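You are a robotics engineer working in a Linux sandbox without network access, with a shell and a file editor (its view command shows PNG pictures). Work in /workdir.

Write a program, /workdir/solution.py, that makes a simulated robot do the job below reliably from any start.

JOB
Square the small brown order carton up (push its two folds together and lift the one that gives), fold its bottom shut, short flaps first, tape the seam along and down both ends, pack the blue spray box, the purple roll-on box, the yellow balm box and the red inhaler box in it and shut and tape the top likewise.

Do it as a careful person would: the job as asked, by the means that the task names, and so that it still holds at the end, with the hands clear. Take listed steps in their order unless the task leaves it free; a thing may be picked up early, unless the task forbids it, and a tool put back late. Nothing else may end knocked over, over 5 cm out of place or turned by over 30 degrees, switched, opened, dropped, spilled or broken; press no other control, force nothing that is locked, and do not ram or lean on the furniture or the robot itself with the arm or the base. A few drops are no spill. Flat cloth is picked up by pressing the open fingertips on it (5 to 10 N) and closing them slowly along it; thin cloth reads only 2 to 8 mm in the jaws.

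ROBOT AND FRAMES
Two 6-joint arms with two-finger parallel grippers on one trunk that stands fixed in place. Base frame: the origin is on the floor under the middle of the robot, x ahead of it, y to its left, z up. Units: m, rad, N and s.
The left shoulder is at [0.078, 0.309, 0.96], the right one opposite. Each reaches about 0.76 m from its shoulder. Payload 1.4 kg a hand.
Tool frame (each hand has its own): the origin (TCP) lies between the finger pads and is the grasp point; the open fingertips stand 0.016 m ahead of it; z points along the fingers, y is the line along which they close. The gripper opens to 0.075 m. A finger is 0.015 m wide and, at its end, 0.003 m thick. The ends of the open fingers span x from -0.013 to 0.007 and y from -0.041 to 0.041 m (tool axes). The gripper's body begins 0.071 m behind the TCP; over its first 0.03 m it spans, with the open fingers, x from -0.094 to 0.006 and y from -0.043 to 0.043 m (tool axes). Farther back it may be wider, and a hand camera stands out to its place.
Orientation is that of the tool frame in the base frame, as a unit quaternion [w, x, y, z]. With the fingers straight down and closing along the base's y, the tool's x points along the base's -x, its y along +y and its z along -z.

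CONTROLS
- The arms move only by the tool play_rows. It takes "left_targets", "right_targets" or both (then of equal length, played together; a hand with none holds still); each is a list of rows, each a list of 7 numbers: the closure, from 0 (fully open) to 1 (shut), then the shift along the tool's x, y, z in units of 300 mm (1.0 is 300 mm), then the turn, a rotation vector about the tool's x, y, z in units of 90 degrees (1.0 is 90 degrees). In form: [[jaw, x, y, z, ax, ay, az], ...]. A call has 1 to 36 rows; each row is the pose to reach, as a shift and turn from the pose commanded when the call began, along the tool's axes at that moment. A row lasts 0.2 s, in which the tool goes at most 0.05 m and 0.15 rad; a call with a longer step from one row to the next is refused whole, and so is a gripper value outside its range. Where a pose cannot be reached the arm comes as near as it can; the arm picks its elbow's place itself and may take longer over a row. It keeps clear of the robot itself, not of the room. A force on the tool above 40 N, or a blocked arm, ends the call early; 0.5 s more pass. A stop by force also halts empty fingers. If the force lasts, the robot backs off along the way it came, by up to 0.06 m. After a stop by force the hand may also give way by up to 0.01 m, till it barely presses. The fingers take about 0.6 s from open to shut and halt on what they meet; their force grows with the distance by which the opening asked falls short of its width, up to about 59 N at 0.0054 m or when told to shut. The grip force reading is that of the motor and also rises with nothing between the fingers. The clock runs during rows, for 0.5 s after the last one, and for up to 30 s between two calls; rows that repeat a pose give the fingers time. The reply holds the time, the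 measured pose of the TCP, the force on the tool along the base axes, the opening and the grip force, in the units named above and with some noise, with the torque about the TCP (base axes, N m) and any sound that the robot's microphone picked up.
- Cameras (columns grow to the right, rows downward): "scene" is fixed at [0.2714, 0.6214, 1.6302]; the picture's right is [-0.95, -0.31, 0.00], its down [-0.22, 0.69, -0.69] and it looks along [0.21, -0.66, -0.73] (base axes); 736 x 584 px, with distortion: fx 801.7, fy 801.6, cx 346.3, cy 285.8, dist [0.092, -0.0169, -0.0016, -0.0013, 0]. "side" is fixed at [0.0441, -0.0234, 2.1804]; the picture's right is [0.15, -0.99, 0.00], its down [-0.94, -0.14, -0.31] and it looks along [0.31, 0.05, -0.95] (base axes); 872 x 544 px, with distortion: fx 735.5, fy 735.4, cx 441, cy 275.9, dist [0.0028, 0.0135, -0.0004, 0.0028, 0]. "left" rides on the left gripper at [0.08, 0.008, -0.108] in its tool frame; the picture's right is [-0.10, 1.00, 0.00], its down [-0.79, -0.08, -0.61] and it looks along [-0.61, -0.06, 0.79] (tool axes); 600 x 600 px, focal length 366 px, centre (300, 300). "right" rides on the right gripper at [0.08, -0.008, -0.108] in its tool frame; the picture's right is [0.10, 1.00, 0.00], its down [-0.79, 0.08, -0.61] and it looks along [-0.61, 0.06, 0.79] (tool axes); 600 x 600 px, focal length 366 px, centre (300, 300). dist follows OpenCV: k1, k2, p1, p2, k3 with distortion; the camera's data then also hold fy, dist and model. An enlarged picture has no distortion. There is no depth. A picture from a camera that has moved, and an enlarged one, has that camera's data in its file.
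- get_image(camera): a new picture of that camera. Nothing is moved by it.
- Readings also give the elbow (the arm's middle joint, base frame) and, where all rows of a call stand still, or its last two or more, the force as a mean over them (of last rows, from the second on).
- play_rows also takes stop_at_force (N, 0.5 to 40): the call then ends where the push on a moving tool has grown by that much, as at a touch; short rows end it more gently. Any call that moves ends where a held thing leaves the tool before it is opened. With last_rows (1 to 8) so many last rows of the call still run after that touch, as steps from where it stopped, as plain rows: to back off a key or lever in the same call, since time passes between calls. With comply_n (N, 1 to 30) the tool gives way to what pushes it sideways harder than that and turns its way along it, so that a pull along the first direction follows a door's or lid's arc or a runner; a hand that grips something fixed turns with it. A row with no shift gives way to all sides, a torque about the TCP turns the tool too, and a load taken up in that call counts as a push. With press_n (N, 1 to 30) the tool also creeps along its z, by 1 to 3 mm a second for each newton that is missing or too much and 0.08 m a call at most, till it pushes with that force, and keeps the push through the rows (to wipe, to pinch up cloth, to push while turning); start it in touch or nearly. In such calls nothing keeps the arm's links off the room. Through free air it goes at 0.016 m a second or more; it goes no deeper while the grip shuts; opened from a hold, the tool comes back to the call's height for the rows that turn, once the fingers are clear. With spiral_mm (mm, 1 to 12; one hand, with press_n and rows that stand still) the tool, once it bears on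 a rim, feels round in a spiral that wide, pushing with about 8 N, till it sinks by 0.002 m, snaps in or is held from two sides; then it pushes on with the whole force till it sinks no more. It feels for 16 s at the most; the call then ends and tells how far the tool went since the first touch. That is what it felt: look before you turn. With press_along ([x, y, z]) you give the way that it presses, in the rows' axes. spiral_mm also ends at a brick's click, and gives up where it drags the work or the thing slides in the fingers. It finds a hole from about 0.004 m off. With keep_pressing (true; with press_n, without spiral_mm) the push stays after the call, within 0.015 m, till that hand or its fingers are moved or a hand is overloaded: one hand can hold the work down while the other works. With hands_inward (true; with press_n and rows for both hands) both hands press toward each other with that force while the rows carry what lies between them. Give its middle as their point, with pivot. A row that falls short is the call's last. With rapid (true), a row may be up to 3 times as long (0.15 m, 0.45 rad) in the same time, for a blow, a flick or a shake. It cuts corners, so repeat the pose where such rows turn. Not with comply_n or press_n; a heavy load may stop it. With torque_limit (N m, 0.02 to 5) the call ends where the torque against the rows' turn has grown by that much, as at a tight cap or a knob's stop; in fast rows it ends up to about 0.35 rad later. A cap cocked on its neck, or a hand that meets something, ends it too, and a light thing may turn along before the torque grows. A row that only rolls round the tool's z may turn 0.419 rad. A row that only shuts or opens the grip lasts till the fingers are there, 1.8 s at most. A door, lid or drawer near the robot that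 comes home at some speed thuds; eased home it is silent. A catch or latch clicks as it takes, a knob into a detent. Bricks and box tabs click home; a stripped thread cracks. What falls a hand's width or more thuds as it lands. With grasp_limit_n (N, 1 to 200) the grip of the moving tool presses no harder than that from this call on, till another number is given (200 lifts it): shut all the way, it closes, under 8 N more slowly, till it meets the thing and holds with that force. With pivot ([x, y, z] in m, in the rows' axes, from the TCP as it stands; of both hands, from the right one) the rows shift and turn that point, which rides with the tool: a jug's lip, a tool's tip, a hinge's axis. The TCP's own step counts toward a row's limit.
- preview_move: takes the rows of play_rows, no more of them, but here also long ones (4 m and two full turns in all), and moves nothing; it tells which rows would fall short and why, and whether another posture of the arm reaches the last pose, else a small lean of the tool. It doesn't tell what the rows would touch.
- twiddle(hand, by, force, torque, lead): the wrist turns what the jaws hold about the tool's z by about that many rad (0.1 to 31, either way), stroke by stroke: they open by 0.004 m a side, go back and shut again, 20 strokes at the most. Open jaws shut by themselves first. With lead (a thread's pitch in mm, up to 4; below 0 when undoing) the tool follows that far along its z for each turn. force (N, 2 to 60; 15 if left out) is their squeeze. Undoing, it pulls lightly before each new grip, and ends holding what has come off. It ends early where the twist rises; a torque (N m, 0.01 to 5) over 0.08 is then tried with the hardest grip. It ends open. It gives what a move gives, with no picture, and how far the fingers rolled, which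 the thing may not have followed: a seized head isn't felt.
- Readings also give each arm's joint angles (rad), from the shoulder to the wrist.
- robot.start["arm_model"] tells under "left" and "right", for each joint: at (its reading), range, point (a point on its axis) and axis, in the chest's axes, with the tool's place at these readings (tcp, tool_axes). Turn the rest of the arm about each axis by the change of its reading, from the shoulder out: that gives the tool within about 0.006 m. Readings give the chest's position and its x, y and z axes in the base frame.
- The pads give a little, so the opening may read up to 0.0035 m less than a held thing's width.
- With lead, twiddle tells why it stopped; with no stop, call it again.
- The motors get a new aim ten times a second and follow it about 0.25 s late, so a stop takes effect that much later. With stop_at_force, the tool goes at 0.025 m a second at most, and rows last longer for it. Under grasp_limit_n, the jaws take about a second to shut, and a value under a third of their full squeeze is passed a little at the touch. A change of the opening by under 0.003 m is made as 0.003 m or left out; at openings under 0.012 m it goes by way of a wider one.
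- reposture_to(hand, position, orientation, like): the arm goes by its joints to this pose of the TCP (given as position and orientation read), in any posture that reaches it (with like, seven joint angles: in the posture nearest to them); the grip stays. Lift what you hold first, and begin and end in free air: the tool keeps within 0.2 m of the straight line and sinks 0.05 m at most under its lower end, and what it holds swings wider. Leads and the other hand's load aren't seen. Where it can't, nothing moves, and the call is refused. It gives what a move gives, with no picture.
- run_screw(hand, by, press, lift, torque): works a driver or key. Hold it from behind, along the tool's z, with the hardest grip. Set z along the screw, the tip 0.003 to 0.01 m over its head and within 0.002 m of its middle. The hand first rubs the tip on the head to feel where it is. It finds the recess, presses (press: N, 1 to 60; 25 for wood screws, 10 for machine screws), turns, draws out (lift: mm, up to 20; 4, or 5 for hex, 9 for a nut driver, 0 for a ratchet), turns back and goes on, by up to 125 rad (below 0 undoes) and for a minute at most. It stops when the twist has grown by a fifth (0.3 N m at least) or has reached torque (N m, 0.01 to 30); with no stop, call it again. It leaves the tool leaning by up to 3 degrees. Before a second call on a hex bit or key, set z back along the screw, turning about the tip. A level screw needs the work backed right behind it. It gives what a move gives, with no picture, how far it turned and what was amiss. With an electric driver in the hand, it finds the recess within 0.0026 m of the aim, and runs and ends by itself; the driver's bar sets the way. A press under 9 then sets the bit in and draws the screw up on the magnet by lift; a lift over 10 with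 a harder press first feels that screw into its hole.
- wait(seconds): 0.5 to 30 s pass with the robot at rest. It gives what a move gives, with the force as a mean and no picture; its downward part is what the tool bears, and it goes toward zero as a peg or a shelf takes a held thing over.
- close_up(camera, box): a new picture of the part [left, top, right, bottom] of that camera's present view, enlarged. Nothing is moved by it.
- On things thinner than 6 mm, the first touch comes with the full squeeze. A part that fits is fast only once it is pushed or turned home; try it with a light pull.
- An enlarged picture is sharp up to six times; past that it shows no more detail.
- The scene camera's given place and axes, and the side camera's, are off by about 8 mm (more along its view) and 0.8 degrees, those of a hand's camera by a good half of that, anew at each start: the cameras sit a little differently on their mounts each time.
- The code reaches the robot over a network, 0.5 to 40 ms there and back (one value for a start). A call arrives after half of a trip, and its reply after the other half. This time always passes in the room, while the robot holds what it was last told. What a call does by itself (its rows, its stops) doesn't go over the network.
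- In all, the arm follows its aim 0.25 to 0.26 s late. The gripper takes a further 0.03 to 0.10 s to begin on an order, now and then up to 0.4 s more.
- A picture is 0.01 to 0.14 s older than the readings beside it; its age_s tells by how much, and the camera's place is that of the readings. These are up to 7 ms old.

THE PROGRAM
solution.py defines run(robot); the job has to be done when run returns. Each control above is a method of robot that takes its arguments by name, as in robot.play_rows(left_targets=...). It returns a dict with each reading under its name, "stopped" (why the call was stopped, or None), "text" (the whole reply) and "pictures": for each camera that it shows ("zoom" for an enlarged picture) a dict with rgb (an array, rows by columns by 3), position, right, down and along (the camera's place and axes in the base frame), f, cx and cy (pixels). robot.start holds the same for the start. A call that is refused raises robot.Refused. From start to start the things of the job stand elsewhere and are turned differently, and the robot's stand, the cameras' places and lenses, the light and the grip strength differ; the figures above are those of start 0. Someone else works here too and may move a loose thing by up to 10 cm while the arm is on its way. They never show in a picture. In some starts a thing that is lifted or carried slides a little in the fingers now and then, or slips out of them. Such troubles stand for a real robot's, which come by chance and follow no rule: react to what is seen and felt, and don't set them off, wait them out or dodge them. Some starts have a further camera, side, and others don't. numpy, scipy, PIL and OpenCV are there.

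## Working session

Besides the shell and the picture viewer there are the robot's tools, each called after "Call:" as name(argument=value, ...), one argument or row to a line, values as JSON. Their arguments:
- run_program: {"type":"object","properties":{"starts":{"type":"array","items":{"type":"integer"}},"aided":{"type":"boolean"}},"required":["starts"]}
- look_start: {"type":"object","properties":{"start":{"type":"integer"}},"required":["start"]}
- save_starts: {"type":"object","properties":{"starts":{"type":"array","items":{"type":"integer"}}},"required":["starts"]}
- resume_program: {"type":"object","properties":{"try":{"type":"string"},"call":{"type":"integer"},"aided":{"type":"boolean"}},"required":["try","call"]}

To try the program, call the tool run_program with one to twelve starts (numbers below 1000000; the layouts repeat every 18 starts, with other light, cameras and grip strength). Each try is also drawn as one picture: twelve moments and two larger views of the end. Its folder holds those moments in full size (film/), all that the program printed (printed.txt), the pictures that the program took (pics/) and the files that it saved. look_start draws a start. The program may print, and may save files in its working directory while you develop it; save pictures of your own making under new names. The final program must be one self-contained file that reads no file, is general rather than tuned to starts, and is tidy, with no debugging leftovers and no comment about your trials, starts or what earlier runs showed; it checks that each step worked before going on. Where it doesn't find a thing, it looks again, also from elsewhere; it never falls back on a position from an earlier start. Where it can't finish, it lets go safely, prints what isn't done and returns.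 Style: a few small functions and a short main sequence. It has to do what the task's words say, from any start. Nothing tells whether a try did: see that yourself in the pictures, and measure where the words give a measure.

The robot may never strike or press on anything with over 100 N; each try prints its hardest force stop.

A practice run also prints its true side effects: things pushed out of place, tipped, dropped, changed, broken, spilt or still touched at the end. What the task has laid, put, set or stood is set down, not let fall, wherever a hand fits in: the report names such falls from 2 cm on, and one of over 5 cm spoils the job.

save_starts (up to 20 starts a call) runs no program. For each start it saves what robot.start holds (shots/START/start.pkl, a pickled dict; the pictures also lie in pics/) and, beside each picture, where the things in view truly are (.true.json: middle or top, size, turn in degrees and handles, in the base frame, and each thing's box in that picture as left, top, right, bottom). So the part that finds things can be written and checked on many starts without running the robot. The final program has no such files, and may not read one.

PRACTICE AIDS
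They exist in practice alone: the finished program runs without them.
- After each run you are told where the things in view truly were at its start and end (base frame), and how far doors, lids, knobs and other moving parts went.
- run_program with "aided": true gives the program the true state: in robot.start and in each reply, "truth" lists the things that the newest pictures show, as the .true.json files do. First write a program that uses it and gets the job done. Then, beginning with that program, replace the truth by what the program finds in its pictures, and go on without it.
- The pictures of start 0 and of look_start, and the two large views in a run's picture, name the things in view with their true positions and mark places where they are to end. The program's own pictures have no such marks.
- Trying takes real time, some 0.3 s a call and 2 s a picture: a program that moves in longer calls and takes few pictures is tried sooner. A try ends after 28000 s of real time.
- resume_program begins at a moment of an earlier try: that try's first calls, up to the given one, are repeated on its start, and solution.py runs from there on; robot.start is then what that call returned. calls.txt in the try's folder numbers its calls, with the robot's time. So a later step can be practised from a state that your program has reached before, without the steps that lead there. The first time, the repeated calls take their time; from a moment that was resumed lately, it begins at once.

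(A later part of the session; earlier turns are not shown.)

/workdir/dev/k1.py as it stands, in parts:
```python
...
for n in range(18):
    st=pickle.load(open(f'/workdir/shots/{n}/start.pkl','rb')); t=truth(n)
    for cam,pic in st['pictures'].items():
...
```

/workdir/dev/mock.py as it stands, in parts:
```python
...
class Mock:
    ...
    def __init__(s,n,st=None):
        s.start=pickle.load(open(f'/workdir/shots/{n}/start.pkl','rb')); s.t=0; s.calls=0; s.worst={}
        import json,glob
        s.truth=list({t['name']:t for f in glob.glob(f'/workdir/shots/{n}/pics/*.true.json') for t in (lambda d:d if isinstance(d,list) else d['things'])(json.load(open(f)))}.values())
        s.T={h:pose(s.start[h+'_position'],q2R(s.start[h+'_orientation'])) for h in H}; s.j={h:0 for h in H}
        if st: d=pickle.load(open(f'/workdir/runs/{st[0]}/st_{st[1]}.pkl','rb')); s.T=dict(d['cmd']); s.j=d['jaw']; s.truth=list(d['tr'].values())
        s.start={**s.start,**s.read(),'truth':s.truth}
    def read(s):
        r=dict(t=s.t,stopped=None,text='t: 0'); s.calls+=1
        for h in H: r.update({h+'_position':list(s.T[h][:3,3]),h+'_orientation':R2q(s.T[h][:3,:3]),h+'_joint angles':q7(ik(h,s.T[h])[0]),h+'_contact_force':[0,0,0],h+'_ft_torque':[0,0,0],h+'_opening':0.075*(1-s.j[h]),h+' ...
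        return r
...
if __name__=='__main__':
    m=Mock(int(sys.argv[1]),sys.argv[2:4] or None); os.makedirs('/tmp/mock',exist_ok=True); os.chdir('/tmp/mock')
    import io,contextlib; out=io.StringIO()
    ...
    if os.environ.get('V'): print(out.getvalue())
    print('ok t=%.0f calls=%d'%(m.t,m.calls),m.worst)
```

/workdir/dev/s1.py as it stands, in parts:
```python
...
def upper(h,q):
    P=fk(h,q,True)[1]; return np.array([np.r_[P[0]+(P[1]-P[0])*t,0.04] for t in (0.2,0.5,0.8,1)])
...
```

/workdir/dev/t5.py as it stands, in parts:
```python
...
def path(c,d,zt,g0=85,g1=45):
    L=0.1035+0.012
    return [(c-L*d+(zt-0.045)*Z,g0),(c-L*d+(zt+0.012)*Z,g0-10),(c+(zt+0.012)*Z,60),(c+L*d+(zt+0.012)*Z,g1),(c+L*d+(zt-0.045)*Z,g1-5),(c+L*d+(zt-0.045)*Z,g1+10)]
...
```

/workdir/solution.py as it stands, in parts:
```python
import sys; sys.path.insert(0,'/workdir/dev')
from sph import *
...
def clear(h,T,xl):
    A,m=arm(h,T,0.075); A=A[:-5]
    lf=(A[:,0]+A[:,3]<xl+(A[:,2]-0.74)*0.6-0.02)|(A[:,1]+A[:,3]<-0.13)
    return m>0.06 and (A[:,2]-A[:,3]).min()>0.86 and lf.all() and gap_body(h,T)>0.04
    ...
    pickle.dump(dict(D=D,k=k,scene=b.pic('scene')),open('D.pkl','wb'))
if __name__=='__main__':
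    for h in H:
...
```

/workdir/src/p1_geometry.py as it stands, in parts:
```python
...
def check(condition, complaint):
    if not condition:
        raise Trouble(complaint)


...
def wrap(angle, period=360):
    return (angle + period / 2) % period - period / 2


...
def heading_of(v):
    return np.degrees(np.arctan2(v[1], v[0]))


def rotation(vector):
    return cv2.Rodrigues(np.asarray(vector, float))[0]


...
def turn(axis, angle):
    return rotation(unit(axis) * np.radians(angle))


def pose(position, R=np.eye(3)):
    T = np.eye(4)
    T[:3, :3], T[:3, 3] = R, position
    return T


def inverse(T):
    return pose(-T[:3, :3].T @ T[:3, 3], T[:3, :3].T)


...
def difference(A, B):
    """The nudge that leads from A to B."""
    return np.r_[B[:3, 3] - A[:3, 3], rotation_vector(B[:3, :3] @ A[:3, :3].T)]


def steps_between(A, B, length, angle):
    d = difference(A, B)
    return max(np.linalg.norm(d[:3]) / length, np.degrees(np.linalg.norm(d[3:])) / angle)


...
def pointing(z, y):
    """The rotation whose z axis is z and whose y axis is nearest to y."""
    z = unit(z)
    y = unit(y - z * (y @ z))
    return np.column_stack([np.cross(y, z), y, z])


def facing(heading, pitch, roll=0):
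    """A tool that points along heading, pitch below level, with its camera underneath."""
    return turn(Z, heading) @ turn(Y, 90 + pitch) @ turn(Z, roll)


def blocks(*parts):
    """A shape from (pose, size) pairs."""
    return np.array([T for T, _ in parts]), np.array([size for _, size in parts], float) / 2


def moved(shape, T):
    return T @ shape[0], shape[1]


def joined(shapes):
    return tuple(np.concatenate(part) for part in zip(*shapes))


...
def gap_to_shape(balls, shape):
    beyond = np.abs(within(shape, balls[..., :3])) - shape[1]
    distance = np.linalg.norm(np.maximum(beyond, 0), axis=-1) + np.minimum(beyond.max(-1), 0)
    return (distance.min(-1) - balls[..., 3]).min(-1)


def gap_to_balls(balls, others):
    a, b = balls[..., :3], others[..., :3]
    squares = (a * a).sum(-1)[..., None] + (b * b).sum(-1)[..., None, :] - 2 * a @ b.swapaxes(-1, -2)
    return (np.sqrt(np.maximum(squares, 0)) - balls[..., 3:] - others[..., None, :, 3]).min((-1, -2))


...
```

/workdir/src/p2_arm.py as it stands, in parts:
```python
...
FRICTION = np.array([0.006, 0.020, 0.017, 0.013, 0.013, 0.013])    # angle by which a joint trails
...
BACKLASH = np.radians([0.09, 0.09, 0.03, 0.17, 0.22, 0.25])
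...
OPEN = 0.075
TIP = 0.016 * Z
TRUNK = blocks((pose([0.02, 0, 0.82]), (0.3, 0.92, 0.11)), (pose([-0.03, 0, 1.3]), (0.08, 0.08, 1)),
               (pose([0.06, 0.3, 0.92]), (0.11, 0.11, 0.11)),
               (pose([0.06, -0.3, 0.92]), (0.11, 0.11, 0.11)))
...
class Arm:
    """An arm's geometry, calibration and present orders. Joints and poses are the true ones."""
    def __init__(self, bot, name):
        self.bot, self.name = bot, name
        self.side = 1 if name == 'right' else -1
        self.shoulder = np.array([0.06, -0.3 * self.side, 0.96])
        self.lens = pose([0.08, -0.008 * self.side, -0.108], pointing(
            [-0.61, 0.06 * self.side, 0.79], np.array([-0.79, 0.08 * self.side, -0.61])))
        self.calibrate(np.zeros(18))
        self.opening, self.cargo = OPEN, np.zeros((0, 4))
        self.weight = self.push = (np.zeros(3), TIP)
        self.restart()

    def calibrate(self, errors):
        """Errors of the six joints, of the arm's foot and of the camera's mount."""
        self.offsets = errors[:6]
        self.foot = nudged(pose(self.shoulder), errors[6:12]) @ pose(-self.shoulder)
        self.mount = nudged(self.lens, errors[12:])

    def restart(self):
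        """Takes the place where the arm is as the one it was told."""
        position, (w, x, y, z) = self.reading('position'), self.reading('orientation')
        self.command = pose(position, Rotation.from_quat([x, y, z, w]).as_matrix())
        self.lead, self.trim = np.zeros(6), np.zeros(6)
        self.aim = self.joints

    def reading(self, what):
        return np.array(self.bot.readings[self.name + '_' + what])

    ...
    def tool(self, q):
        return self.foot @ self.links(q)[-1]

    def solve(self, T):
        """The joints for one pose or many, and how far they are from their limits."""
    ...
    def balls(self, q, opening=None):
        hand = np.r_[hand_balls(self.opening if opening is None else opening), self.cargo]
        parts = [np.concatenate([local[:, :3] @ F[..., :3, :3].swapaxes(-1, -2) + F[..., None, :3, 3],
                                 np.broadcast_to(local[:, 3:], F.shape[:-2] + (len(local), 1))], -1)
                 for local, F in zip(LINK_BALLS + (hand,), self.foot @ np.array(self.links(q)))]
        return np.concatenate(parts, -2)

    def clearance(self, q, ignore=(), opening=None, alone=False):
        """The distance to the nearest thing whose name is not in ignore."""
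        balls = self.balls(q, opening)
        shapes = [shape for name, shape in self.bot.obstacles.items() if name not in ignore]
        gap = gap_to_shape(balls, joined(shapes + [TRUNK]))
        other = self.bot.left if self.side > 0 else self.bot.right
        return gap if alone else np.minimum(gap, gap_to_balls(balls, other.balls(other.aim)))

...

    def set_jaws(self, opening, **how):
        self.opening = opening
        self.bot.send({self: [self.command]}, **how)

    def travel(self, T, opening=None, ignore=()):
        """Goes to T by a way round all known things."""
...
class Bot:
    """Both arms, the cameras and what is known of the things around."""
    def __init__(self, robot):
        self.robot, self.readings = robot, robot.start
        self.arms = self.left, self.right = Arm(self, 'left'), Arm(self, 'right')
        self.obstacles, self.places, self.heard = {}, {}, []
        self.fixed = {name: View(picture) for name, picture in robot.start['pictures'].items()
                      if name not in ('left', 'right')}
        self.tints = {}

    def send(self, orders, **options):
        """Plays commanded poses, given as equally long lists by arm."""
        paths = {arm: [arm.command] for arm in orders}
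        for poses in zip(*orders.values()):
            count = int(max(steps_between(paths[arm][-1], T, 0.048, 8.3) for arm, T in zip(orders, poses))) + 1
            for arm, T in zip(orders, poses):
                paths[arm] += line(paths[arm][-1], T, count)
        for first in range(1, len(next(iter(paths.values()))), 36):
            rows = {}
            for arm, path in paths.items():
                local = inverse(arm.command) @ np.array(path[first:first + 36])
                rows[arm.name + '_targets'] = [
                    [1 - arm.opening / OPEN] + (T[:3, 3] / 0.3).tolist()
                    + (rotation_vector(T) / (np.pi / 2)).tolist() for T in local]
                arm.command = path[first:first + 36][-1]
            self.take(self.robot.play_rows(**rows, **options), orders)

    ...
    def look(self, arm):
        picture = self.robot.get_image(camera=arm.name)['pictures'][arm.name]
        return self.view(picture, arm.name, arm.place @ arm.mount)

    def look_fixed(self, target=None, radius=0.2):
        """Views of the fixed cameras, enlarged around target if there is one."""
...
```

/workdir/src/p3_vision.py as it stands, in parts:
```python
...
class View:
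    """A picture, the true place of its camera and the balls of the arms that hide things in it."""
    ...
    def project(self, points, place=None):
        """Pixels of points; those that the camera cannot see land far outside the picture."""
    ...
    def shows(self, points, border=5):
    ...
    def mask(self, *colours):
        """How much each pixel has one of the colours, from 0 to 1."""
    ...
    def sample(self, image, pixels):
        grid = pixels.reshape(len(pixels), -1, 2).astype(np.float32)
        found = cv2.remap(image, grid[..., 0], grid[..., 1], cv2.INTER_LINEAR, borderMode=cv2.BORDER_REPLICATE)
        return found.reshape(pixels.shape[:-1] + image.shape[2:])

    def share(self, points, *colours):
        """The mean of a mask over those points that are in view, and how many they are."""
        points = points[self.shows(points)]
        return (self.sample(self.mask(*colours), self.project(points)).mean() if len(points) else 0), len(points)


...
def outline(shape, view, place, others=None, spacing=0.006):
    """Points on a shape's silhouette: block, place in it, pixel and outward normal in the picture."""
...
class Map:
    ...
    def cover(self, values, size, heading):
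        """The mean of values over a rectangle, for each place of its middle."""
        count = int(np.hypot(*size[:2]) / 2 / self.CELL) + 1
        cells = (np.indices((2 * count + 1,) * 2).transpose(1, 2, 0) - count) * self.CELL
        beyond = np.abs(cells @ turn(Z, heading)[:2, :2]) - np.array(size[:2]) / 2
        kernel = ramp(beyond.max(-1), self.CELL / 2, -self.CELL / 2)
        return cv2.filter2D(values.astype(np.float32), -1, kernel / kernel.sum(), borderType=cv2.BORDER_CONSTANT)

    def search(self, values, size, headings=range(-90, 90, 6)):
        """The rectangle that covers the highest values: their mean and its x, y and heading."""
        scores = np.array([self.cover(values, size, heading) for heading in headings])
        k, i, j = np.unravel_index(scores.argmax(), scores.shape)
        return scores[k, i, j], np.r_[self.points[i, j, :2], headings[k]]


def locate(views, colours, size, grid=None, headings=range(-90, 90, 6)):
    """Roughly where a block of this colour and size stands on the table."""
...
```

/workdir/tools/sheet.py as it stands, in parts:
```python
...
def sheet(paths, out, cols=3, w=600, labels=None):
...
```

```bash
cd /workdir; python3 - <<'E'
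import re
p='src/p2_arm.py'; s=open(p).read()
s=s.replace('''        self.lens = pose([0.08, -0.008 * self.side, -0.108], pointing(
            [-0.61, 0.06 * self.side, 0.79], np.array([-0.79, 0.08 * self.side, -0.61])))
        self.calibrate(np.zeros(18))
        self.opening, self.cargo = OPEN, np.zeros((0, 4))
        self.weight = self.push = (np.zeros(3), TIP)
        self.restart()
''','''        self.opening, self.cargo, self.offsets = OPEN, np.zeros((0, 4)), np.zeros(6)
        self.weight = self.push = (np.zeros(3), TIP)
        self.restart()
        self.lens = inverse(self.command) @ View(bot.readings['pictures'][name]).stated
        self.calibrate(np.zeros(18))
''')
s=s.replace('''        self.offsets = errors[:6]
''','''        self.aim, self.offsets = self.aim + errors[:6] - self.offsets, errors[:6]
''')
open(p,'w').write(s)
E
cat > src/p4_things.py <<'E'
# ---------------------------------------------------------------------------- the things

LONG, WIDE, CARD, FLAP, SLOT = 0.2, 0.15, 0.0035, 0.076, 0.003
LONG_WALL, SHORT_WALL = 0.106, 0.098
FLAT_CARTON = (LONG + WIDE, LONG_WALL + 2 * FLAP, 0.009)
CARD_COLOUR = np.array([1.23, 1.03, 0.74])
BOX = np.array([0.128, 0.035, 0.082])
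BOXES = ('blue', 'purple', 'yellow', 'red')
LEAFLET = (0.193, 0.42, 0.265)
ROLL, ROLLER = np.array([0.037, 0.0085, 0]), np.array([0.1415, -0.0505, 0])
HANDLE = np.array([-0.0885, -0.017, 0])
GUN_LEVEL = 0.029


def on_table(spot, height=0):
    """The pose for x, y and heading."""
    return pose([spot[0], spot[1], TABLE + height], turn(Z, spot[2]))


def spot_of(T):
    return np.r_[T[:2, 3], heading_of(T[:3, 0])]


def carton_shape(T, fold=90, upper=(0, 0, 0, 0), lower=(0, 0, 0, 0)):
    """Walls and flaps round T's z axis, in the order -y, +x, +y, -x; the long walls lie along x."""
    sides, parts = (LONG * X, WIDE * way(fold)), []
    for k, sign in enumerate((1, 1, -1, -1)):
        width, height = (WIDE, SHORT_WALL) if k % 2 else (LONG, LONG_WALL)
        along = sign * sides[k % 2] / width
        out = np.array([along[1], -along[0], 0])
        middle = sides[1 - k % 2] * (sign if k % 2 else -sign) / 2 + out * CARD / 2
        parts.append((pose(middle, np.column_stack([along, Z, out])), (width, height, CARD)))
        for end, angle in ((1, np.radians(upper[k])), (-1, np.radians(lower[k]))):
            free, face = end * Z * np.cos(angle) - out * np.sin(angle), end * out * np.cos(angle) + Z * np.sin(angle)
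            parts.append((pose(middle + (end * Z * height + free * FLAP) / 2, np.column_stack([along, free, face])),
                          (width - 2 * SLOT, FLAP, CARD)))
    return moved(blocks(*parts), T)


def lying_pose(spot, fold):
    """The carton on its front wall, with its bottom flaps to the right of the heading."""
    return on_table(spot, CARD + WIDE * way(fold)[1] / 2) @ pose(0, turn(X, 90))


def lying_carton(spot, fold=2):
    return carton_shape(lying_pose(spot, fold), fold)


def box_size(flat):
    return BOX[[0, 2, 1]] if flat else BOX


def box_shape(spot, flat):
    return blocks((on_table(spot, box_size(flat)[2] / 2), box_size(flat)))


def leaflet_shape(spot):
    depth, width, height = LEAFLET
    lean = pose(0, turn(Y, -np.degrees(np.arctan2(height, depth))))
    return blocks((on_table(spot, height / 2) @ lean, (np.hypot(depth, height), width, 0.002)))


def gun_shape(T):
    """The tape roll and the handle."""
    roll = [(pose(ROLL, turn(Z, angle)), (0.1075, 0.0142, 0.05)) for angle in range(0, 180, 15)]
    return moved(blocks(*roll, (pose(HANDLE), (0.13, 0.021, 0.033))), T)


def gun_bulk(T):
    return moved(blocks((pose(ROLL), (0.11, 0.11, 0.058)), (pose(HANDLE), (0.13, 0.025, 0.036)),
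                        (pose([0.12, -0.035, 0]), (0.07, 0.06, 0.058))), T)


# ---------------------------------------------------------------------------- getting bearings

def rest_pose(arm):
    return pose([0.24, -0.52 * arm.side, 1.05], facing(-50 * arm.side, 72))


def rest(*arms):
    for arm in arms:
        arm.travel(rest_pose(arm))


def viewpoints(arm, target, distances=(0.25, 0.4), slopes=(35, 85), margin=0.04):
    """Free postures from which the hand's camera sees target above the fingers."""
    random, count = np.random.default_rng(len(arm.bot.obstacles)), 1500
    angles = random.uniform([0, 90 + slopes[0], 0], [360, 90 + slopes[1], 360], (count, 3))
    cameras = np.tile(np.eye(4), (count, 1, 1))
    cameras[:, :3, :3] = Rotation.from_euler('ZYZ', angles, degrees=True).as_matrix()
    cameras[:, :3, 3] = target - cameras[:, :3, 2] * random.uniform(*distances, (count, 1))
    q, room = arm.solve(cameras @ pose(0, turn(X, -13)) @ inverse(arm.mount))
    q = q[room > 0.1]
    return q[arm.clearance(q) > margin] if len(q) else q


def look_at(arm, target, unlike=None, **limits):
    """Takes a picture of target from the nearest good posture, on another side than unlike."""
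    postures = viewpoints(arm, target, **limits)
    check(len(postures), 'the %s arm has no place to look from' % arm.name)
    cost = np.linalg.norm((postures - arm.aim) * [2, 2, 2, 1, 1, 0.7], axis=1)
    if unlike is not None:
        eyes = (arm.tool(postures) @ arm.mount)[:, :3, 3]
        cost -= 15 * np.linalg.norm(eyes - unlike.place[:3, 3], axis=1).clip(0, 0.2)
    arm.travel(arm.tool(postures[cost.argmin()]))
    return arm.bot.look(arm)


def varied(postures, start, count):
    """Some postures that differ much from each other, in an order that is quick to go through."""
    chosen, tour = [postures[np.abs(postures - start).max(1).argmin()]], [start]
    while len(chosen) < count:
        nearest = np.linalg.norm((postures[:, None] - chosen) * [2, 1.5, 1.5, 1, 1, 0.7], axis=2).min(1)
        chosen.append(postures[nearest.argmax()])
    while chosen:
        tour.append(chosen.pop(np.abs(np.array(chosen) - tour[-1]).max(1).argmin()))
    return tour[1:]


def adjust(bot, sightings, spot):
    """Calibrates both arms from where their cameras were seen to be; gives the carton's spot."""
    spread = np.r_[np.tile(np.repeat([0.012, 0.04, 0.006, 0.01, 0.003, 0.005], 3), 2), 0.03, 0.03, 3]

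    def misses(x):
        errors = x * spread
        bot.left.calibrate(errors[:18])
        bot.right.calibrate(errors[18:36])
        change, found = on_table(spot + errors[36:]) @ inverse(on_table(spot)), [x]
        for arm, encoders, place, weights in sightings:
            miss = weights @ difference(arm.tool(encoders + arm.offsets) @ arm.mount, change @ place)
            found.append(miss / (1 + miss @ miss / 50) ** 0.25)
        return np.concatenate(found)

    x = least_squares(misses, np.zeros(len(spread)), max_nfev=5).x
    misses(x)
    return spot + (x * spread)[36:]


def balance_colours(bot, view, spot):
    """Learns a camera's colour cast from the card."""
    patch = np.random.default_rng(0).uniform(-0.1, 0.1, (200, 3)) * [1, 1, 0]
    points = at(on_table(spot, 0.009), patch)
    colour = np.median(view.sample(view.rgb, view.project(points[view.shows(points)])), axis=0)
    tint = colour / CARD_COLOUR
    bot.tints[view.camera] = bot.tints.get(view.camera, 1) * np.clip(tint / tint.mean(), 0.85, 1.15)


def find_flat_carton(views, slack):
    score, spot = locate(views, ('brown',), FLAT_CARTON)
    check(score > 0.4, 'the flat carton is not in sight')
    spot[2] = wrap(spot[2] + 90, 180) - 90
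    return Fit(lying_carton, spot, [0.01, 0.01, 3], views, ('brown',), 0.03, slack=slack).x


def calibrate(bot):
    """Looks at the flat carton from many postures to learn the errors of arms and cameras."""
    bot.obstacles = {'unknown': blocks((pose([0.5, 0, TABLE]), (1, 2, 0.2)), (pose([0.8, 0, 1]), (0.45, 2, 0.6)))}
    rest(*bot.arms)
    first = spot = find_flat_carton(bot.look_fixed(), (0.008, 0.014))
    middle, shape = np.r_[spot[:2], TABLE], lying_carton(spot)
    before, sightings, views = bot.look_fixed(middle, 0.25), [], []
    for arm in bot.arms:
        for k, q in enumerate(varied(viewpoints(arm, middle, (0.27, 0.42)), arm.aim, 8)):
            arm.travel(arm.tool(q))
            view = bot.look(arm)
            view.place = on_table(first) @ inverse(on_table(spot)) @ view.place
            known = sum(seen[0] is arm for seen in sightings) > 1
            fit = Fit(lambda _: shape, [], [], [view], ('brown',), 0.025 if known else 0.07, slack=(0.02, 0.06))
            if fit.quality > 0.5 and fit.support > 60:
                noise = fit.covariance * 0.1 + np.diag(np.repeat([0.0005, 0.0012], 3) ** 2)
                sightings.append((arm, arm.encoders, fit.places[0], np.linalg.cholesky(np.linalg.inv(noise)).T))
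                spot = adjust(bot, sightings, first)
                views.append(view)
                view.place = fit.places[0]
        check(sum(seen[0] is arm for seen in sightings) > 4, 'the %s camera saw too little of the carton' % arm.name)
        balance_colours(bot, views[-1], first)
        rest(arm)
    for old, new in zip(before, bot.look_fixed(middle, 0.25)):
        fits = [Fit(lambda _: lying_carton(spot), [], [], [view], ('brown',), 0.03, slack=(0.01, 0.014))
                for view in (old, new)]
        pixels = [new.project(middle, fit.places[0]) for fit in fits]
        check(np.linalg.norm(pixels[0] - pixels[1]) * fits[1].pixel[0] < 0.003, 'the carton was moved meanwhile')
        new.place = fits[1].places[0]
        bot.fixed[new.camera].place = new.place @ inverse(new.stated) @ bot.fixed[new.camera].stated
        balance_colours(bot, new, spot)
    bot.places['carton'], bot.obstacles['carton'] = spot, lying_carton(spot)


def find_table(bot, views):
    """The table's frame has its origin in the middle of the front edge and x pointing inward."""
    grid = Map()
    green = cv2.morphologyEx(np.uint8(grid.colour(views, ('green',), [0]) > 0.45), cv2.MORPH_OPEN, np.ones((5, 5)))
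    _, labels, stats, _ = cv2.connectedComponentsWithStats(green)
    cells = grid.points[(stats[labels, cv2.CC_STAT_AREA] > 400) & (green > 0)][:, :2]
    check(len(cells) > 2000, 'the table is not in sight')
    middle, size, angle = cv2.minAreaRect(np.float32(cells * 1000))
    heading, size = wrap(angle + 90 * (size[0] > size[1]), 180), np.sort(size) / 1000 + grid.CELL
    centre = on_table([middle[0] / 1000, middle[1] / 1000, heading])
    bot.table, bot.table_size = centre @ pose(-size[0] / 2 * X), size
    bot.obstacles['table'] = blocks((centre @ pose(-0.1 * Z), (size[0] + 0.01, 2.5, 0.2)))
    inside = (np.abs(at(inverse(centre), grid.points)[..., :2]) < size / 2).all(-1)
    card = grid.colour(views, ('white',), [0]) - 3 * grid.colour(views, ('green',), [0])
    _, spot = grid.search(card * inside, LEAFLET, [heading])
    bot.places['leaflet'] = Fit(leaflet_shape, spot, [0.02, 0.02, 3], views, ('white',), 0.03).x
    bot.obstacles['leaflet'] = leaflet_shape(bot.places['leaflet'])


def others_than(bot, *names):
    return joined([shape for name, shape in bot.obstacles.items() if name not in names + ('table', 'unknown')])


def find_gun(bot, views, near=None):
    grid = Map() if near is None else Map(near[:2], (0.3, 0.3))
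    roll = grid.cover(grid.colour(views, ('orange', 'red'), [0.01, 0.03, 0.05]), (0.09, 0.09), 0)
    roll = np.minimum(roll, 3 * grid.cover(grid.colour(views, ('orange',), [0.01, 0.03, 0.05]), (0.09, 0.09), 0))
    check(roll.max() > 0.35, 'the tape gun is not in sight')
    middle = grid.points.reshape(-1, 3)[roll.argmax()]
    spots = [np.r_[(middle - turn(Z, heading) @ ROLL)[:2], heading] for heading in range(-180, 180, 4)]
    handle = HANDLE + np.linspace(-0.06, 0.06, 13)[:, None] * X
    spot = max(spots, key=lambda s: sum(np.prod(view.share(at(on_table(s, GUN_LEVEL), handle), 'red')) for view in views))
    fit = Fit(lambda s: gun_shape(on_table(s, GUN_LEVEL)), spot, [0.02, 0.02, 10], views, ('orange', 'red'), 0.015)
    check(fit.support > 30, 'the tape gun is not clearly seen')
    bot.places['gun'], bot.obstacles['gun'] = fit.x, gun_bulk(on_table(fit.x, GUN_LEVEL))
    return fit


def find_box(bot, colour, views, near=None):
    """Finds a box, standing or flat, in the views."""
    grid, fits = Map() if near is None else Map(near[:2], (0.2, 0.2)), {}
    for flat in (False, True):
        score, spot = locate(views, (colour,), box_size(flat), grid)
        if score > 0.2:
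            fits[flat] = Fit(lambda s: box_shape(s, flat), spot, [0.02, 0.02, 15], views, (colour, 'white'), 0.018,
                             others_than(bot, colour))
    check(fits, 'the %s box is not in sight' % colour)
    flat = max(fits, key=lambda key: fits[key].quality)
    check(fits[flat].quality > 0.35 and fits[flat].support > 25, 'the %s box is not clearly seen' % colour)
    put_box(bot, colour, fits[flat].x, flat)
    return fits


def put_box(bot, colour, spot, flat):
    bot.places[colour], bot.flat[colour], bot.obstacles[colour] = spot, flat, box_shape(spot, flat)


def survey(bot):
    """Finds the table, the leaflet, the tape gun and the boxes."""
    carton, views = on_table(bot.places['carton']), bot.look_fixed()
    for arm in bot.arms:
        target = np.r_[0.9 * bot.places['carton'][0], carton[1, 3] - 0.33 * arm.side, TABLE]
        views.append(look_at(arm, target, distances=(0.33, 0.45), slopes=(50, 85)))
        views.append(look_at(arm, target, views[-1], distances=(0.33, 0.45), slopes=(45, 85)))
        rest(arm)
    find_table(bot, views)
    find_gun(bot, views)
    for colour in BOXES * 2:
        find_box(bot, colour, views, bot.places.get(colour))
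    del bot.obstacles['unknown']


E
sed -i "s/        self.tints = {}/        self.tints, self.flat = {}, {}/" src/p2_arm.py
cat > src/p9_main.py <<'E'
# ---------------------------------------------------------------------------- the job

STEPS = [('get its bearings', calibrate), ('find the things', survey)]


def run(robot):
    bot = Bot(robot)
    for name, step in STEPS:
        step(bot)
E
cat > src/harness.py <<'E'


# ======================= development harness =======================
import pickle, time, traceback, sys, os
np.set_printoptions(precision=3, suppress=True, linewidth=200)
TR, NOW, SEEN = {}, {}, []
class Spy:
    def __init__(s, robot, n=0): s.r, s.n, s.start, s.Refused = robot, n, robot.start, robot.Refused; s.note(robot.start)
    def note(s, r):
        if r.get('truth'):
            NOW.clear(); NOW.update({t['name'].replace('small brown order ', '').replace('carton ', ''): t for t in r['truth']}); TR.update(NOW)
    def __getattr__(s, name):
        def f(**kw):
            r = getattr(s.r, name)(**kw); s.n += 1; s.note(r)
            extra = [l[:150] for l in r['text'].split('\n') if name in ('play_rows', 'wait') and not l.startswith(('t:', 'left_', 'right_', 'chest', 'stops so far', 'left joints allow', 'right joints allow', 'truth', 'heard: rip'))]
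            if extra: print('   NOTE', s.n, extra)
            return r
        return f
def lite(v):
    v = pickle.loads(pickle.dumps(vars(v))); v['masks'] = {}; v['rgb'] = v['rgb'].clip(0, 255).round().astype(np.uint8); return v
def unlite(d):
    v = View.__new__(View); vars(v).update(d); v.rgb = v.rgb.astype(np.float32); return v
def dump(bot, name, **kw):
    d = {k: v for k, v in vars(bot).items() if k not in ('robot', 'readings', 'arms', 'left', 'right', 'fixed')}
    pickle.dump(dict(bot=d, arms=[{k: v for k, v in vars(a).items() if k != 'bot'} for a in bot.arms], fixed={k: lite(v) for k, v in bot.fixed.items()}, n=bot.robot.n, tr=TR, kw=kw,
                     readings={k: v for k, v in bot.readings.items() if k not in ('pictures', 'truth')}), open(f'st_{name}.pkl', 'wb'))
    print('== state', name, 'call', bot.robot.n, 't=%.0f' % bot.readings['t'])
def restore(robot, path):
    d = pickle.load(open(path, 'rb')); bot = Bot.__new__(Bot); vars(bot).update(d['bot']); TR.update(d['tr']); bot.robot = Spy(robot, d['n']) if robot else None; bot.readings = d['readings']
    bot.arms = bot.left, bot.right = Arm.__new__(Arm), Arm.__new__(Arm)
    for a, s in zip(bot.arms, d['arms']): vars(a).update(s); a.bot = bot
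    bot.fixed = {k: unlite(v) for k, v in d['fixed'].items()}; bot.kw = d['kw']
    return bot
def overlay(view, shape, place=None, col=(255, 0, 0), im=None):
    im = view.rgb[..., ::-1].clip(0, 255).astype(np.uint8).copy() if im is None else im
    for p in outline(shape, view, view.place if place is None else place, None, 0.004)[2]: cv2.circle(im, (int(round(p[0])), int(round(p[1]))), 1, col, -1)
    return im
def flaps():
    c = NOW.get('carton', {})
    return 'T %s yaw %s tilt %s ' % (c.get('centre'), c.get('yaw'), c.get('tilt')) + ' '.join('%s%.0f' % (''.join(w[0] for w in k.split()), v['now']) for k, v in sorted(NOW.items()) if 'now' in v and abs(v['now']) > 2.5 and k != 'back wall')
def show(bot, tag='', arms=None):
    print(bot.robot.n, tag, ' | '.join('%s e%s%s F%s op%.1f' % (a.name[0], (d[:3] * 1000).round(0), np.degrees(d[3:]).round(0), a.reading('contact_force').round(0), a.reading('opening') * 1000) for a in arms or bot.arms for d in [difference(a.goal, a.place)]).replace('. ', ' ').replace('.]', ']').replace('  ', ' '))
def snap(bot, tag, target, radius=0.18, save=True):
    views = bot.look_fixed(np.asarray(target), radius); show(bot, tag); print('     ', flaps())
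    if save:
        for v in views: cv2.imwrite(f'my_{bot.robot.n:04d}_{tag}_{v.camera}.jpg', v.rgb[..., ::-1])
_view = Bot.view
def _logged(self, *a):
    v = _view(self, *a); SEEN.append(v); v.n = self.robot.n; v.truth = dict(NOW); del SEEN[:-40]; return v
Bot.view = _logged
def keep_views(name, count):
    pickle.dump([lite(v) for v in SEEN[-count:]], open(f'views_{name}.pkl', 'wb'))
AFTER = {}
def run(robot):
    first = 0
    if FROM: bot = restore(robot, '/workdir/runs/%s/st_%s.pkl' % FROM); first = int(FROM[1]) if FROM[1].isdigit() else len(STEPS)
    else: bot = Bot(Spy(robot))
    try:
        for k, (name, step) in list(enumerate(STEPS))[first:TO]:
            t = time.time(); (attempt(bot, step) if 'attempt' in globals() else step(bot)); print('done', k, name, 'real %.0fs' % (time.time() - t))
            if step.__name__ in AFTER: AFTER[step.__name__](bot)
            dump(bot, str(k + 1))
        if 'extra' in globals(): extra(bot)
    except Exception:
        print('FAILED at call', bot.robot.n, ''.join(traceback.format_exc().replace('^', '').replace('~', '').splitlines(True)[-14:])); keep_views('fail', 10); dump(bot, 'fail')
def _cal(bot):
    k = TR.get('carton')
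    if k: print('  carton err', (bot.places['carton'] - np.r_[(np.array(k['centre']) + 0.075 * way(k['yaw']))[:2], k['yaw']]) * [1000, 1000, 1])
    print('  tints', bot.tints, 'offs', [np.degrees(a.offsets).round(1) for a in bot.arms])
def truth_errors(bot):
    for name, t in TR.items():
        key = 'gun' if name == 'red tape gun' else name.split()[0]
        if key in bot.places and ('box' in name or key in ('gun', 'leaflet')):
            e = bot.places[key] - np.r_[t['centre'][:2], t['yaw']]; print('  %s[%.0f %.0f %.0f]' % (key, e[0] * 1000, e[1] * 1000, wrap(e[2], 90)), '' if key not in bot.flat or bot.flat[key] == (t['centre'][2] < 0.77) else 'WRONG-FLAT', end='')
    print()
def _sur(bot):
    keep_views('survey', 6); print('  table', spot_of(bot.table), bot.table_size); truth_errors(bot)
AFTER.update(calibrate=_cal, survey=_sur)
E
cat > tools/build.py <<'E'
"""build.py final | build.py [from=RUN:STATE] [to=N] [x=extra.py]  -> solution.py (and dev/m.py for import)"""
import sys,glob,pickle
a=dict(s.split('=') for s in sys.argv[1:] if '=' in s)
src=''.join(open(f).read() for f in sorted(glob.glob('/workdir/src/p*.py')))
FROM=None
if 'from' in a:
    r,st=a['from'].split(':'); r=sorted(glob.glob(f'/workdir/runs/{r}*'))[0].split('/')[-1]; FROM=(r,st)
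    print('resume',r,'call',pickle.load(open(f'/workdir/runs/{r}/st_{st}.pkl','rb'))['n'])
dev=src+open('/workdir/src/harness.py').read()+f"FROM={FROM!r}\nTO={a.get('to')}\n"+(open('/workdir/'+a['x']).read() if 'x' in a else '')
open('/workdir/dev/m.py','w').write(dev)
open('/workdir/solution.py','w').write(src if 'final' in sys.argv else dev)
E
cat > tools/dry.py <<'E'
"""dry.py START [V=1]: perfect kinematics, no physics; fits return their guess"""
import sys,pickle,os,io,contextlib,json,glob; sys.path.insert(0,'/workdir/dev')
import m; from m import *
class Mock:
    class Refused(Exception): pass
    def __init__(s,n):
        s.start=pickle.load(open(f'/workdir/shots/{n}/start.pkl','rb')); s.t=0; s.calls=0; s.worst={}; s.bot=None
        s.ideal=Bot(s); s.T={a:a.command for a in s.ideal.arms}; s.op={a:0.075 for a in s.T}
        if m.FROM:
            b=restore(None,'/workdir/runs/%s/st_%s.pkl'%m.FROM); s.T={a:c.command for a,c in zip(s.ideal.arms,b.arms)}
    def read(s):
        r=dict(t=s.t,stopped=None,text='t: 0'); s.calls+=1
        for a,c in zip(s.ideal.arms,s.bot.arms):
            q=c.aim-c.offsets+BACKLASH*c.lead/FRICTION; x,y,z,w=Rotation.from_matrix(s.T[a][:3,:3]).as_quat(); h=a.name
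            r.update({h+'_position':s.T[a][:3,3],h+'_orientation':[w,x,y,z],h+'_joint angles':np.insert(q,2,0),h+'_contact_force':[0,0,0],h+'_opening':max(s.op[a],float(os.environ.get('OP',0))),h+'_gripper_force':0})
        return r
    def play_rows(s,**kw):
        n=0
        for a in s.ideal.arms:
            T0=s.T[a]
            for r in kw.get(a.name+'_targets',[]):
                T=T0@pose(np.array(r[1:4])*0.3,rotation(np.array(r[4:7])*np.pi/2)); assert steps_between(s.T[a],T,0.05,8.59)<=1; assert 0<=r[0]<=1; s.T[a]=T; s.op[a]=0.075*(1-r[0]); n=len(kw[a.name+'_targets'])
        L,R=s.bot.arms; B=[c.balls(c.aim) for c in (L,R)]
        for key,v in (('arms',gap_to_balls(*B)),('trunkL',gap_to_shape(B[0],TRUNK)),('trunkR',gap_to_shape(B[1],TRUNK)),('roomL',L.solve(L.goal)[1]),('roomR',R.solve(R.goal)[1])):
            if v<s.worst.get(key,(9,))[0]: s.worst[key]=(round(float(v),3),[f.name+':%d'%f.lineno for f in traceback.extract_stack() if f.filename.endswith('m.py') and f.name not in('send','move','f','travel','move_by','press','run','settle','set_jaws','attempt')][-1:])
        s.t+=0.2*n+0.5; return s.read()
    def get_image(s,camera): return {'pictures':{camera:s.start['pictures'][camera]},'text':'','stopped':None}
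    def close_up(s,camera,box): return {'pictures':{'zoom':s.start['pictures'].get(camera,s.start['pictures']['scene'])},'text':'','stopped':None}
    def wait(s,seconds): s.t+=seconds; return s.read()
class FakeFit:
    def __init__(s,model,guess,spread,views,colours,reach=0.02,others=None,**kw):
        model(np.array(guess,float)); s.x=np.array(guess,float); s.places=[v.place for v in views]; s.covariance=np.eye(len(guess)+6*len(views))*1e-6; s.doubt=np.zeros(len(guess)); s.support=200; s.quality=0.9; s.pixel=[0.001]*len(views); s.views=views; s.model=model
if __name__=='__main__':
    mock=Mock(int(sys.argv[1])); os.makedirs('/tmp/mock',exist_ok=True); os.chdir('/tmp/mock'); m.Fit=FakeFit
    send=Bot.send
    def s2(self,*a,**k): mock.bot=self; return send(self,*a,**k)
    Bot.send=s2
    if os.environ.get('LAX'): m.check=lambda c,w: c or print('CHECK',w)
    out=io.StringIO()
    with contextlib.redirect_stdout(out): m.run(mock)
    o=out.getvalue(); print(o if os.environ.get('V') else o[o.index('FAILED'):] if 'FAILED' in o else '\n'.join(l for l in o.split('\n') if l.startswith('CHECK')))
    print('t=%.0f calls=%d'%(mock.t,mock.calls),mock.worst)
E
python3 tools/build.py to=1; time V=1 python3 tools/dry.py 3
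```

```text
done 0 get its bearings real 2s
  tints {'left': array([0.93 , 1.147, 0.923]), 'right': array([0.988, 1.022, 0.99 ]), 'scene': array([1.049, 0.997, 0.953]), 'side': array([1.004, 1.013, 0.983])} offs [array([0., 0., 0., 0., 0., 0.]), array([0., 0., 0., 0., 0., 0.])]
== state 1 call 44 t=70

t=70 calls=22 {'arms': (0.049, ['calibrate:875']), 'trunkL': (0.041, ['calibrate:875']), 'trunkR': (0.043, ['calibrate:875']), 'roomL': (0.119, ['calibrate:875']), 'roomR': (0.116, ['calibrate:875'])}
real	0m2.485s
user	0m2.246s
sys	0m0.272s
```

```bash
cd /workdir
python3 tools/build.py
```

```text
(no output)
```

Call:
run_program(
  starts=[15,3],
  aided=true,
)

```text
start 15: the program ran to its end; ended at 74 s after 42 calls; force stops 0; side effects: none; picture: runs/059_start15/film.png
truly, at the start (base frame, m): small brown order carton middle [0.499, -0.149, 0.742], turned -83.0 degrees; blue spray box middle [0.504, 0.266, 0.781], turned 4.0 degrees; small brown order carton inside top [0.452, -0.155, 0.818], turned -83.0 degrees; purple roll-on box middle [0.468, 0.199, 0.781], turned -11.0 degrees; yellow balm box middle [0.475, 0.129, 0.781], turned 0.0 degrees; red inhaler box middle [0.444, 0.056, 0.757], turned 171.0 degrees; small brown order carton left bottom flap middle [0.409, -0.135, 0.748], turned to 0.0 degrees (shut 90.0, open 0.0); small brown order carton front bottom flap middle [0.408, -0.161, 0.742], turned to 0.0 degrees (shut 90.0, open 0.0); small brown order carton left wall middle [0.496, -0.124, 0.748], turned to 2.0 degrees (shut 90.0, open 0.0); small brown order carton back bottom flap middle [0.427, -0.309, 0.751], turned to 0.0 degrees (shut 90.0, open 0.0); small brown order carton right bottom flap middle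 [0.434, -0.334, 0.744], turned to -0.0 degrees (shut 90.0, open 0.0); small brown order carton back wall middle [0.517, -0.298, 0.751], turned to 178.0 degrees (shut 90.0, open 0.0); small brown order carton left top flap middle [0.582, -0.113, 0.748], turned to 0.0 degrees (shut 90.0, open 0.0); small brown order carton right wall middle [0.521, -0.323, 0.744], turned to 2.0 degrees (shut 90.0, open 0.0); small brown order carton front top flap middle [0.589, -0.138, 0.742], turned to 0.0 degrees (shut 90.0, open 0.0); small brown order carton back top flap middle [0.608, -0.287, 0.751], turned to 0.0 degrees (shut 90.0, open 0.0)
truly, at the end (base frame, m): small brown order carton middle [0.499, -0.149, 0.742], turned -83.0 degrees; blue spray box middle [0.504, 0.266, 0.781], turned 4.0 degrees; small brown order carton inside top [0.452, -0.155, 0.818], turned -83.0 degrees; purple roll-on box middle [0.468, 0.199, 0.781], turned -11.0 degrees; yellow balm box middle [0.475, 0.129, 0.781], turned 0.0 degrees; red inhaler box middle [0.444, 0.056, 0.757], turned 171.0 degrees; small brown order carton right bottom flap middle [0.434, -0.334, 0.744], turned to -0.0 degrees (shut 90.0, open 0.0); small brown order carton back bottom flap middle [0.427, -0.309, 0.751], turned to 0.0 degrees (shut 90.0, open 0.0); red tape gun middle [0.549, -0.521, 0.769], turned 10.0 degrees
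truly, parts that move: small brown order carton left bottom flap turns from 90 (shut) to 0 (open) degrees: 0 at the start, 0 to 0 on the way, 0 at the end; small brown order carton front bottom flap turns from 90 (shut) to 0 (open) degrees: 0 at the start, 0 to 0 on the way, 0 at the end; small brown order carton left wall turns from 90 (shut) to 0 (open) degrees: 2 at the start, 2 to 2 on the way, 2 at the end; small brown order carton back bottom flap turns from 90 (shut) to 0 (open) degrees: 0 at the start, 0 to 0 on the way, 0 at the end; small brown order carton right bottom flap turns from 90 (shut) to 0 (open) degrees: -0 at the start, -0 to -0 on the way, -0 at the end; small brown order carton back wall turns from 90 (shut) to 0 (open) degrees: 178 at the start, 178 to 178 on the way, 178 at the end; small brown order carton left top flap turns from 90 (shut) to 0 (open) degrees: 0 at the start, 0 to 0 on the way, 0 at the end; small brown order carton right wall turns from 90 (shut) to 0 (open) degrees: 2 at the start, 2 to 2 on the way, 2 at the end
FAILED at call 42 Traceback (most recent call last):
  File "solution.py", line 1040, in run
    t = time.time(); (attempt(bot, step) if 'attempt' in globals() else step(bot)); print('done', k, name, 'real %.0fs' % (time.time() - t))
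                                                                        
  File "solution.py", line 893, in calibrate
    check(np.linalg.norm(pixels[0] - pixels[1]) * fits[1].pixel[0] < 0.003, 'the carton was moved meanwhile')
    
  File "solution.py", line 24, in check
    raise Trouble(complaint)
<run_path>.Trouble: the carton was moved meanwhile

== state fail call 42 t=74

start 3: the program ran to its end; ended at 100 s after 55 calls; force stops 0; side effects: none; picture: runs/059_start3/film.png
truly, at the start (base frame, m): small brown order carton middle [0.395, -0.147, 0.742], turned -108.0 degrees; blue spray box middle [0.285, 0.301, 0.757], turned 43.0 degrees; small brown order carton inside top [0.35, -0.133, 0.818], turned -108.0 degrees; purple roll-on box middle [0.448, 0.285, 0.757], turned -118.0 degrees; yellow balm box middle [0.401, 0.141, 0.757], turned 2.0 degrees; red inhaler box middle [0.385, 0.06, 0.781], turned 4.0 degrees; small brown order carton left bottom flap middle [0.319, -0.097, 0.748], turned to 0.0 degrees (shut 90.0, open 0.0); small brown order carton front bottom flap middle [0.308, -0.12, 0.742], turned to 0.0 degrees (shut 90.0, open 0.0); small brown order carton left wall middle [0.403, -0.124, 0.748], turned to 2.0 degrees (shut 90.0, open 0.0); small brown order carton back bottom flap middle [0.262, -0.262, 0.751], turned to 0.0 degrees (shut 90.0, open 0.0); small brown order carton right bottom flap middle [0.258, -0.287, 0.744], turned to -0.0 degrees (shut 90.0, open 0.0); small brown order carton back wall middle [0.349, -0.29, 0.751], turned to 178.0 degrees (shut 90.0, open 0.0); small brown order carton left top flap middle [0.486, -0.15, 0.748], turned to 0.0 degrees (shut 90.0, open 0.0); small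 brown order carton front top flap middle [0.482, -0.175, 0.742], turned to 0.0 degrees (shut 90.0, open 0.0); small brown order carton right wall middle [0.342, -0.314, 0.744], turned to 2.0 degrees (shut 90.0, open 0.0); carton leaflet middle [0.638, 0.12, 0.873], turned -90.0 degrees
truly, at the end (base frame, m): small brown order carton middle [0.395, -0.147, 0.742], turned -108.0 degrees; blue spray box middle [0.285, 0.301, 0.757], turned 43.0 degrees; small brown order carton inside top [0.35, -0.133, 0.818], turned -108.0 degrees; purple roll-on box middle [0.448, 0.285, 0.757], turned -118.0 degrees; yellow balm box middle [0.401, 0.141, 0.757], turned 2.0 degrees; red inhaler box middle [0.385, 0.06, 0.781], turned 4.0 degrees; red tape gun middle [0.449, -0.521, 0.769], turned 10.0 degrees; small brown order carton right wall middle [0.342, -0.314, 0.744], turned to 2.0 degrees (shut 90.0, open 0.0); small brown order carton right bottom flap middle [0.258, -0.287, 0.744], turned to -0.0 degrees (shut 90.0, open 0.0); small brown order carton back wall middle [0.349, -0.29, 0.751], turned to 178.0 degrees (shut 90.0, open 0.0); small brown order carton back bottom flap middle [0.262, -0.262, 0.751], turned to 0.0 degrees (shut 90.0, open 0.0); small brown order carton right top flap middle [0.425, -0.341, 0.744], turned to -0.0 degrees (shut 90.0, open 0.0); small brown order carton back top flap middle [0.436, -0.318, 0.751], turned to 0.0 degrees (shut 90.0, open 0.0); brown gift tray middle [0.5, 0.5, 0.755], turned -90.0 degrees
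truly, parts that move: small brown order carton left bottom flap turns from 90 (shut) to 0 (open) degrees: 0 at the start, 0 to 0 on the way, 0 at the end; small brown order carton front bottom flap turns from 90 (shut) to 0 (open) degrees: 0 at the start, 0 to 0 on the way, 0 at the end; small brown order carton left wall turns from 90 (shut) to 0 (open) degrees: 2 at the start, 2 to 2 on the way, 2 at the end; small brown order carton back bottom flap turns from 90 (shut) to 0 (open) degrees: 0 at the start, 0 to 0 on the way, 0 at the end; small brown order carton right bottom flap turns from 90 (shut) to 0 (open) degrees: -0 at the start, -0 to -0 on the way, -0 at the end; small brown order carton back wall turns from 90 (shut) to 0 (open) degrees: 178 at the start, 178 to 178 on the way, 178 at the end; small brown order carton left top flap turns from 90 (shut) to 0 (open) degrees: 0 at the start, 0 to 0 on the way, 0 at the end; small brown order carton front top flap turns from 90 (shut) to 0 (open) degrees: 0 at the start, 0 to 0 on the way, 0 at the end
done 0 get its bearings real 48s
  carton err [-2.464 -4.847 -0.227]
  tints {'left': array([1.041, 1.01 , 0.949]), 'right': array([1.006, 1.018, 0.975]), 'scene': array([1.051, 1.001, 0.948]), 'side': array([0.999, 1.013, 0.988])} offs [array([ 0.3,  1.3, -1.1, -0.6,  0.3,  0.2]), array([-0.5,  0.6, -0.1,  2.4, -1.1, -5. ])]
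== state 1 call 43 t=81
done 1 find the things real 21s
  table [ 0.222 -0.168  0.   ] [0.52 0.98]
  blue[0 -2 -0]   purple[1 -4 -1]   yellow[-0 -4 -0]   red[-0 -4 -0]   leaflet[2 3 -0]   gun[-3 -6 -0] 
== state 2 call 55 t=100
```

```bash
cd /workdir; cat > dev/d1.py <<'E'
from m import *
b=restore(None,'/workdir/runs/059_start15/st_fail.pkl'); V=[unlite(d) for d in pickle.load(open('/workdir/runs/059_start15/views_fail.pkl','rb'))]
spot=np.r_[(np.array([0.499,-0.149,0])+0.075*way(-83))[:2],-83]; ims=[]
for v in V[-4:]:
    f=Fit(lambda _:lying_carton(spot),[],[],[v],('brown',),0.03,slack=(0.01,0.014)); print(v.camera,f.quality,f.support,difference(v.place,f.places[0]),f.pixel)
    im=overlay(v,lying_carton(spot),f.places[0]); ims+=[im,cv2.cvtColor((v.mask('brown')*255).astype(np.uint8),cv2.COLOR_GRAY2BGR)]
import sys; sys.path.insert(0,'/workdir/tools'); from sheet import sheet; sheet(ims,'/workdir/v/a.png',4,400)
print(b.tints,[np.degrees(a.offsets) for a in b.arms])
E
cd dev; python3 d1.py
```

```text
right 0.9714285714285714 170 [-0.004 -0.02   0.    -0.001  0.001 -0.003] [np.float64(0.0010500501557505666)]
right 0.8959537572254336 155 [-0.003 -0.02   0.    -0.     0.001 -0.003] [np.float64(0.0011456429234694867)]
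scene 0.71875 138 [-0.004 -0.003  0.001 -0.001  0.001 -0.009] [np.float64(0.0008508516627449346)]
side 0.6086956521739131 56 [-0.008  0.004  0.001 -0.003  0.    -0.003] [np.float64(0.0009220572985939617)]
{'left': array([0.993, 0.995, 1.012]), 'right': array([0.973, 0.982, 1.045]), 'scene': array([0.946, 1.002, 1.053])} [array([-0.042, -0.579,  0.732,  0.619, -0.255, -0.991]), array([ 0.202,  0.02 , -0.161,  1.292,  0.445, -2.969])]
```

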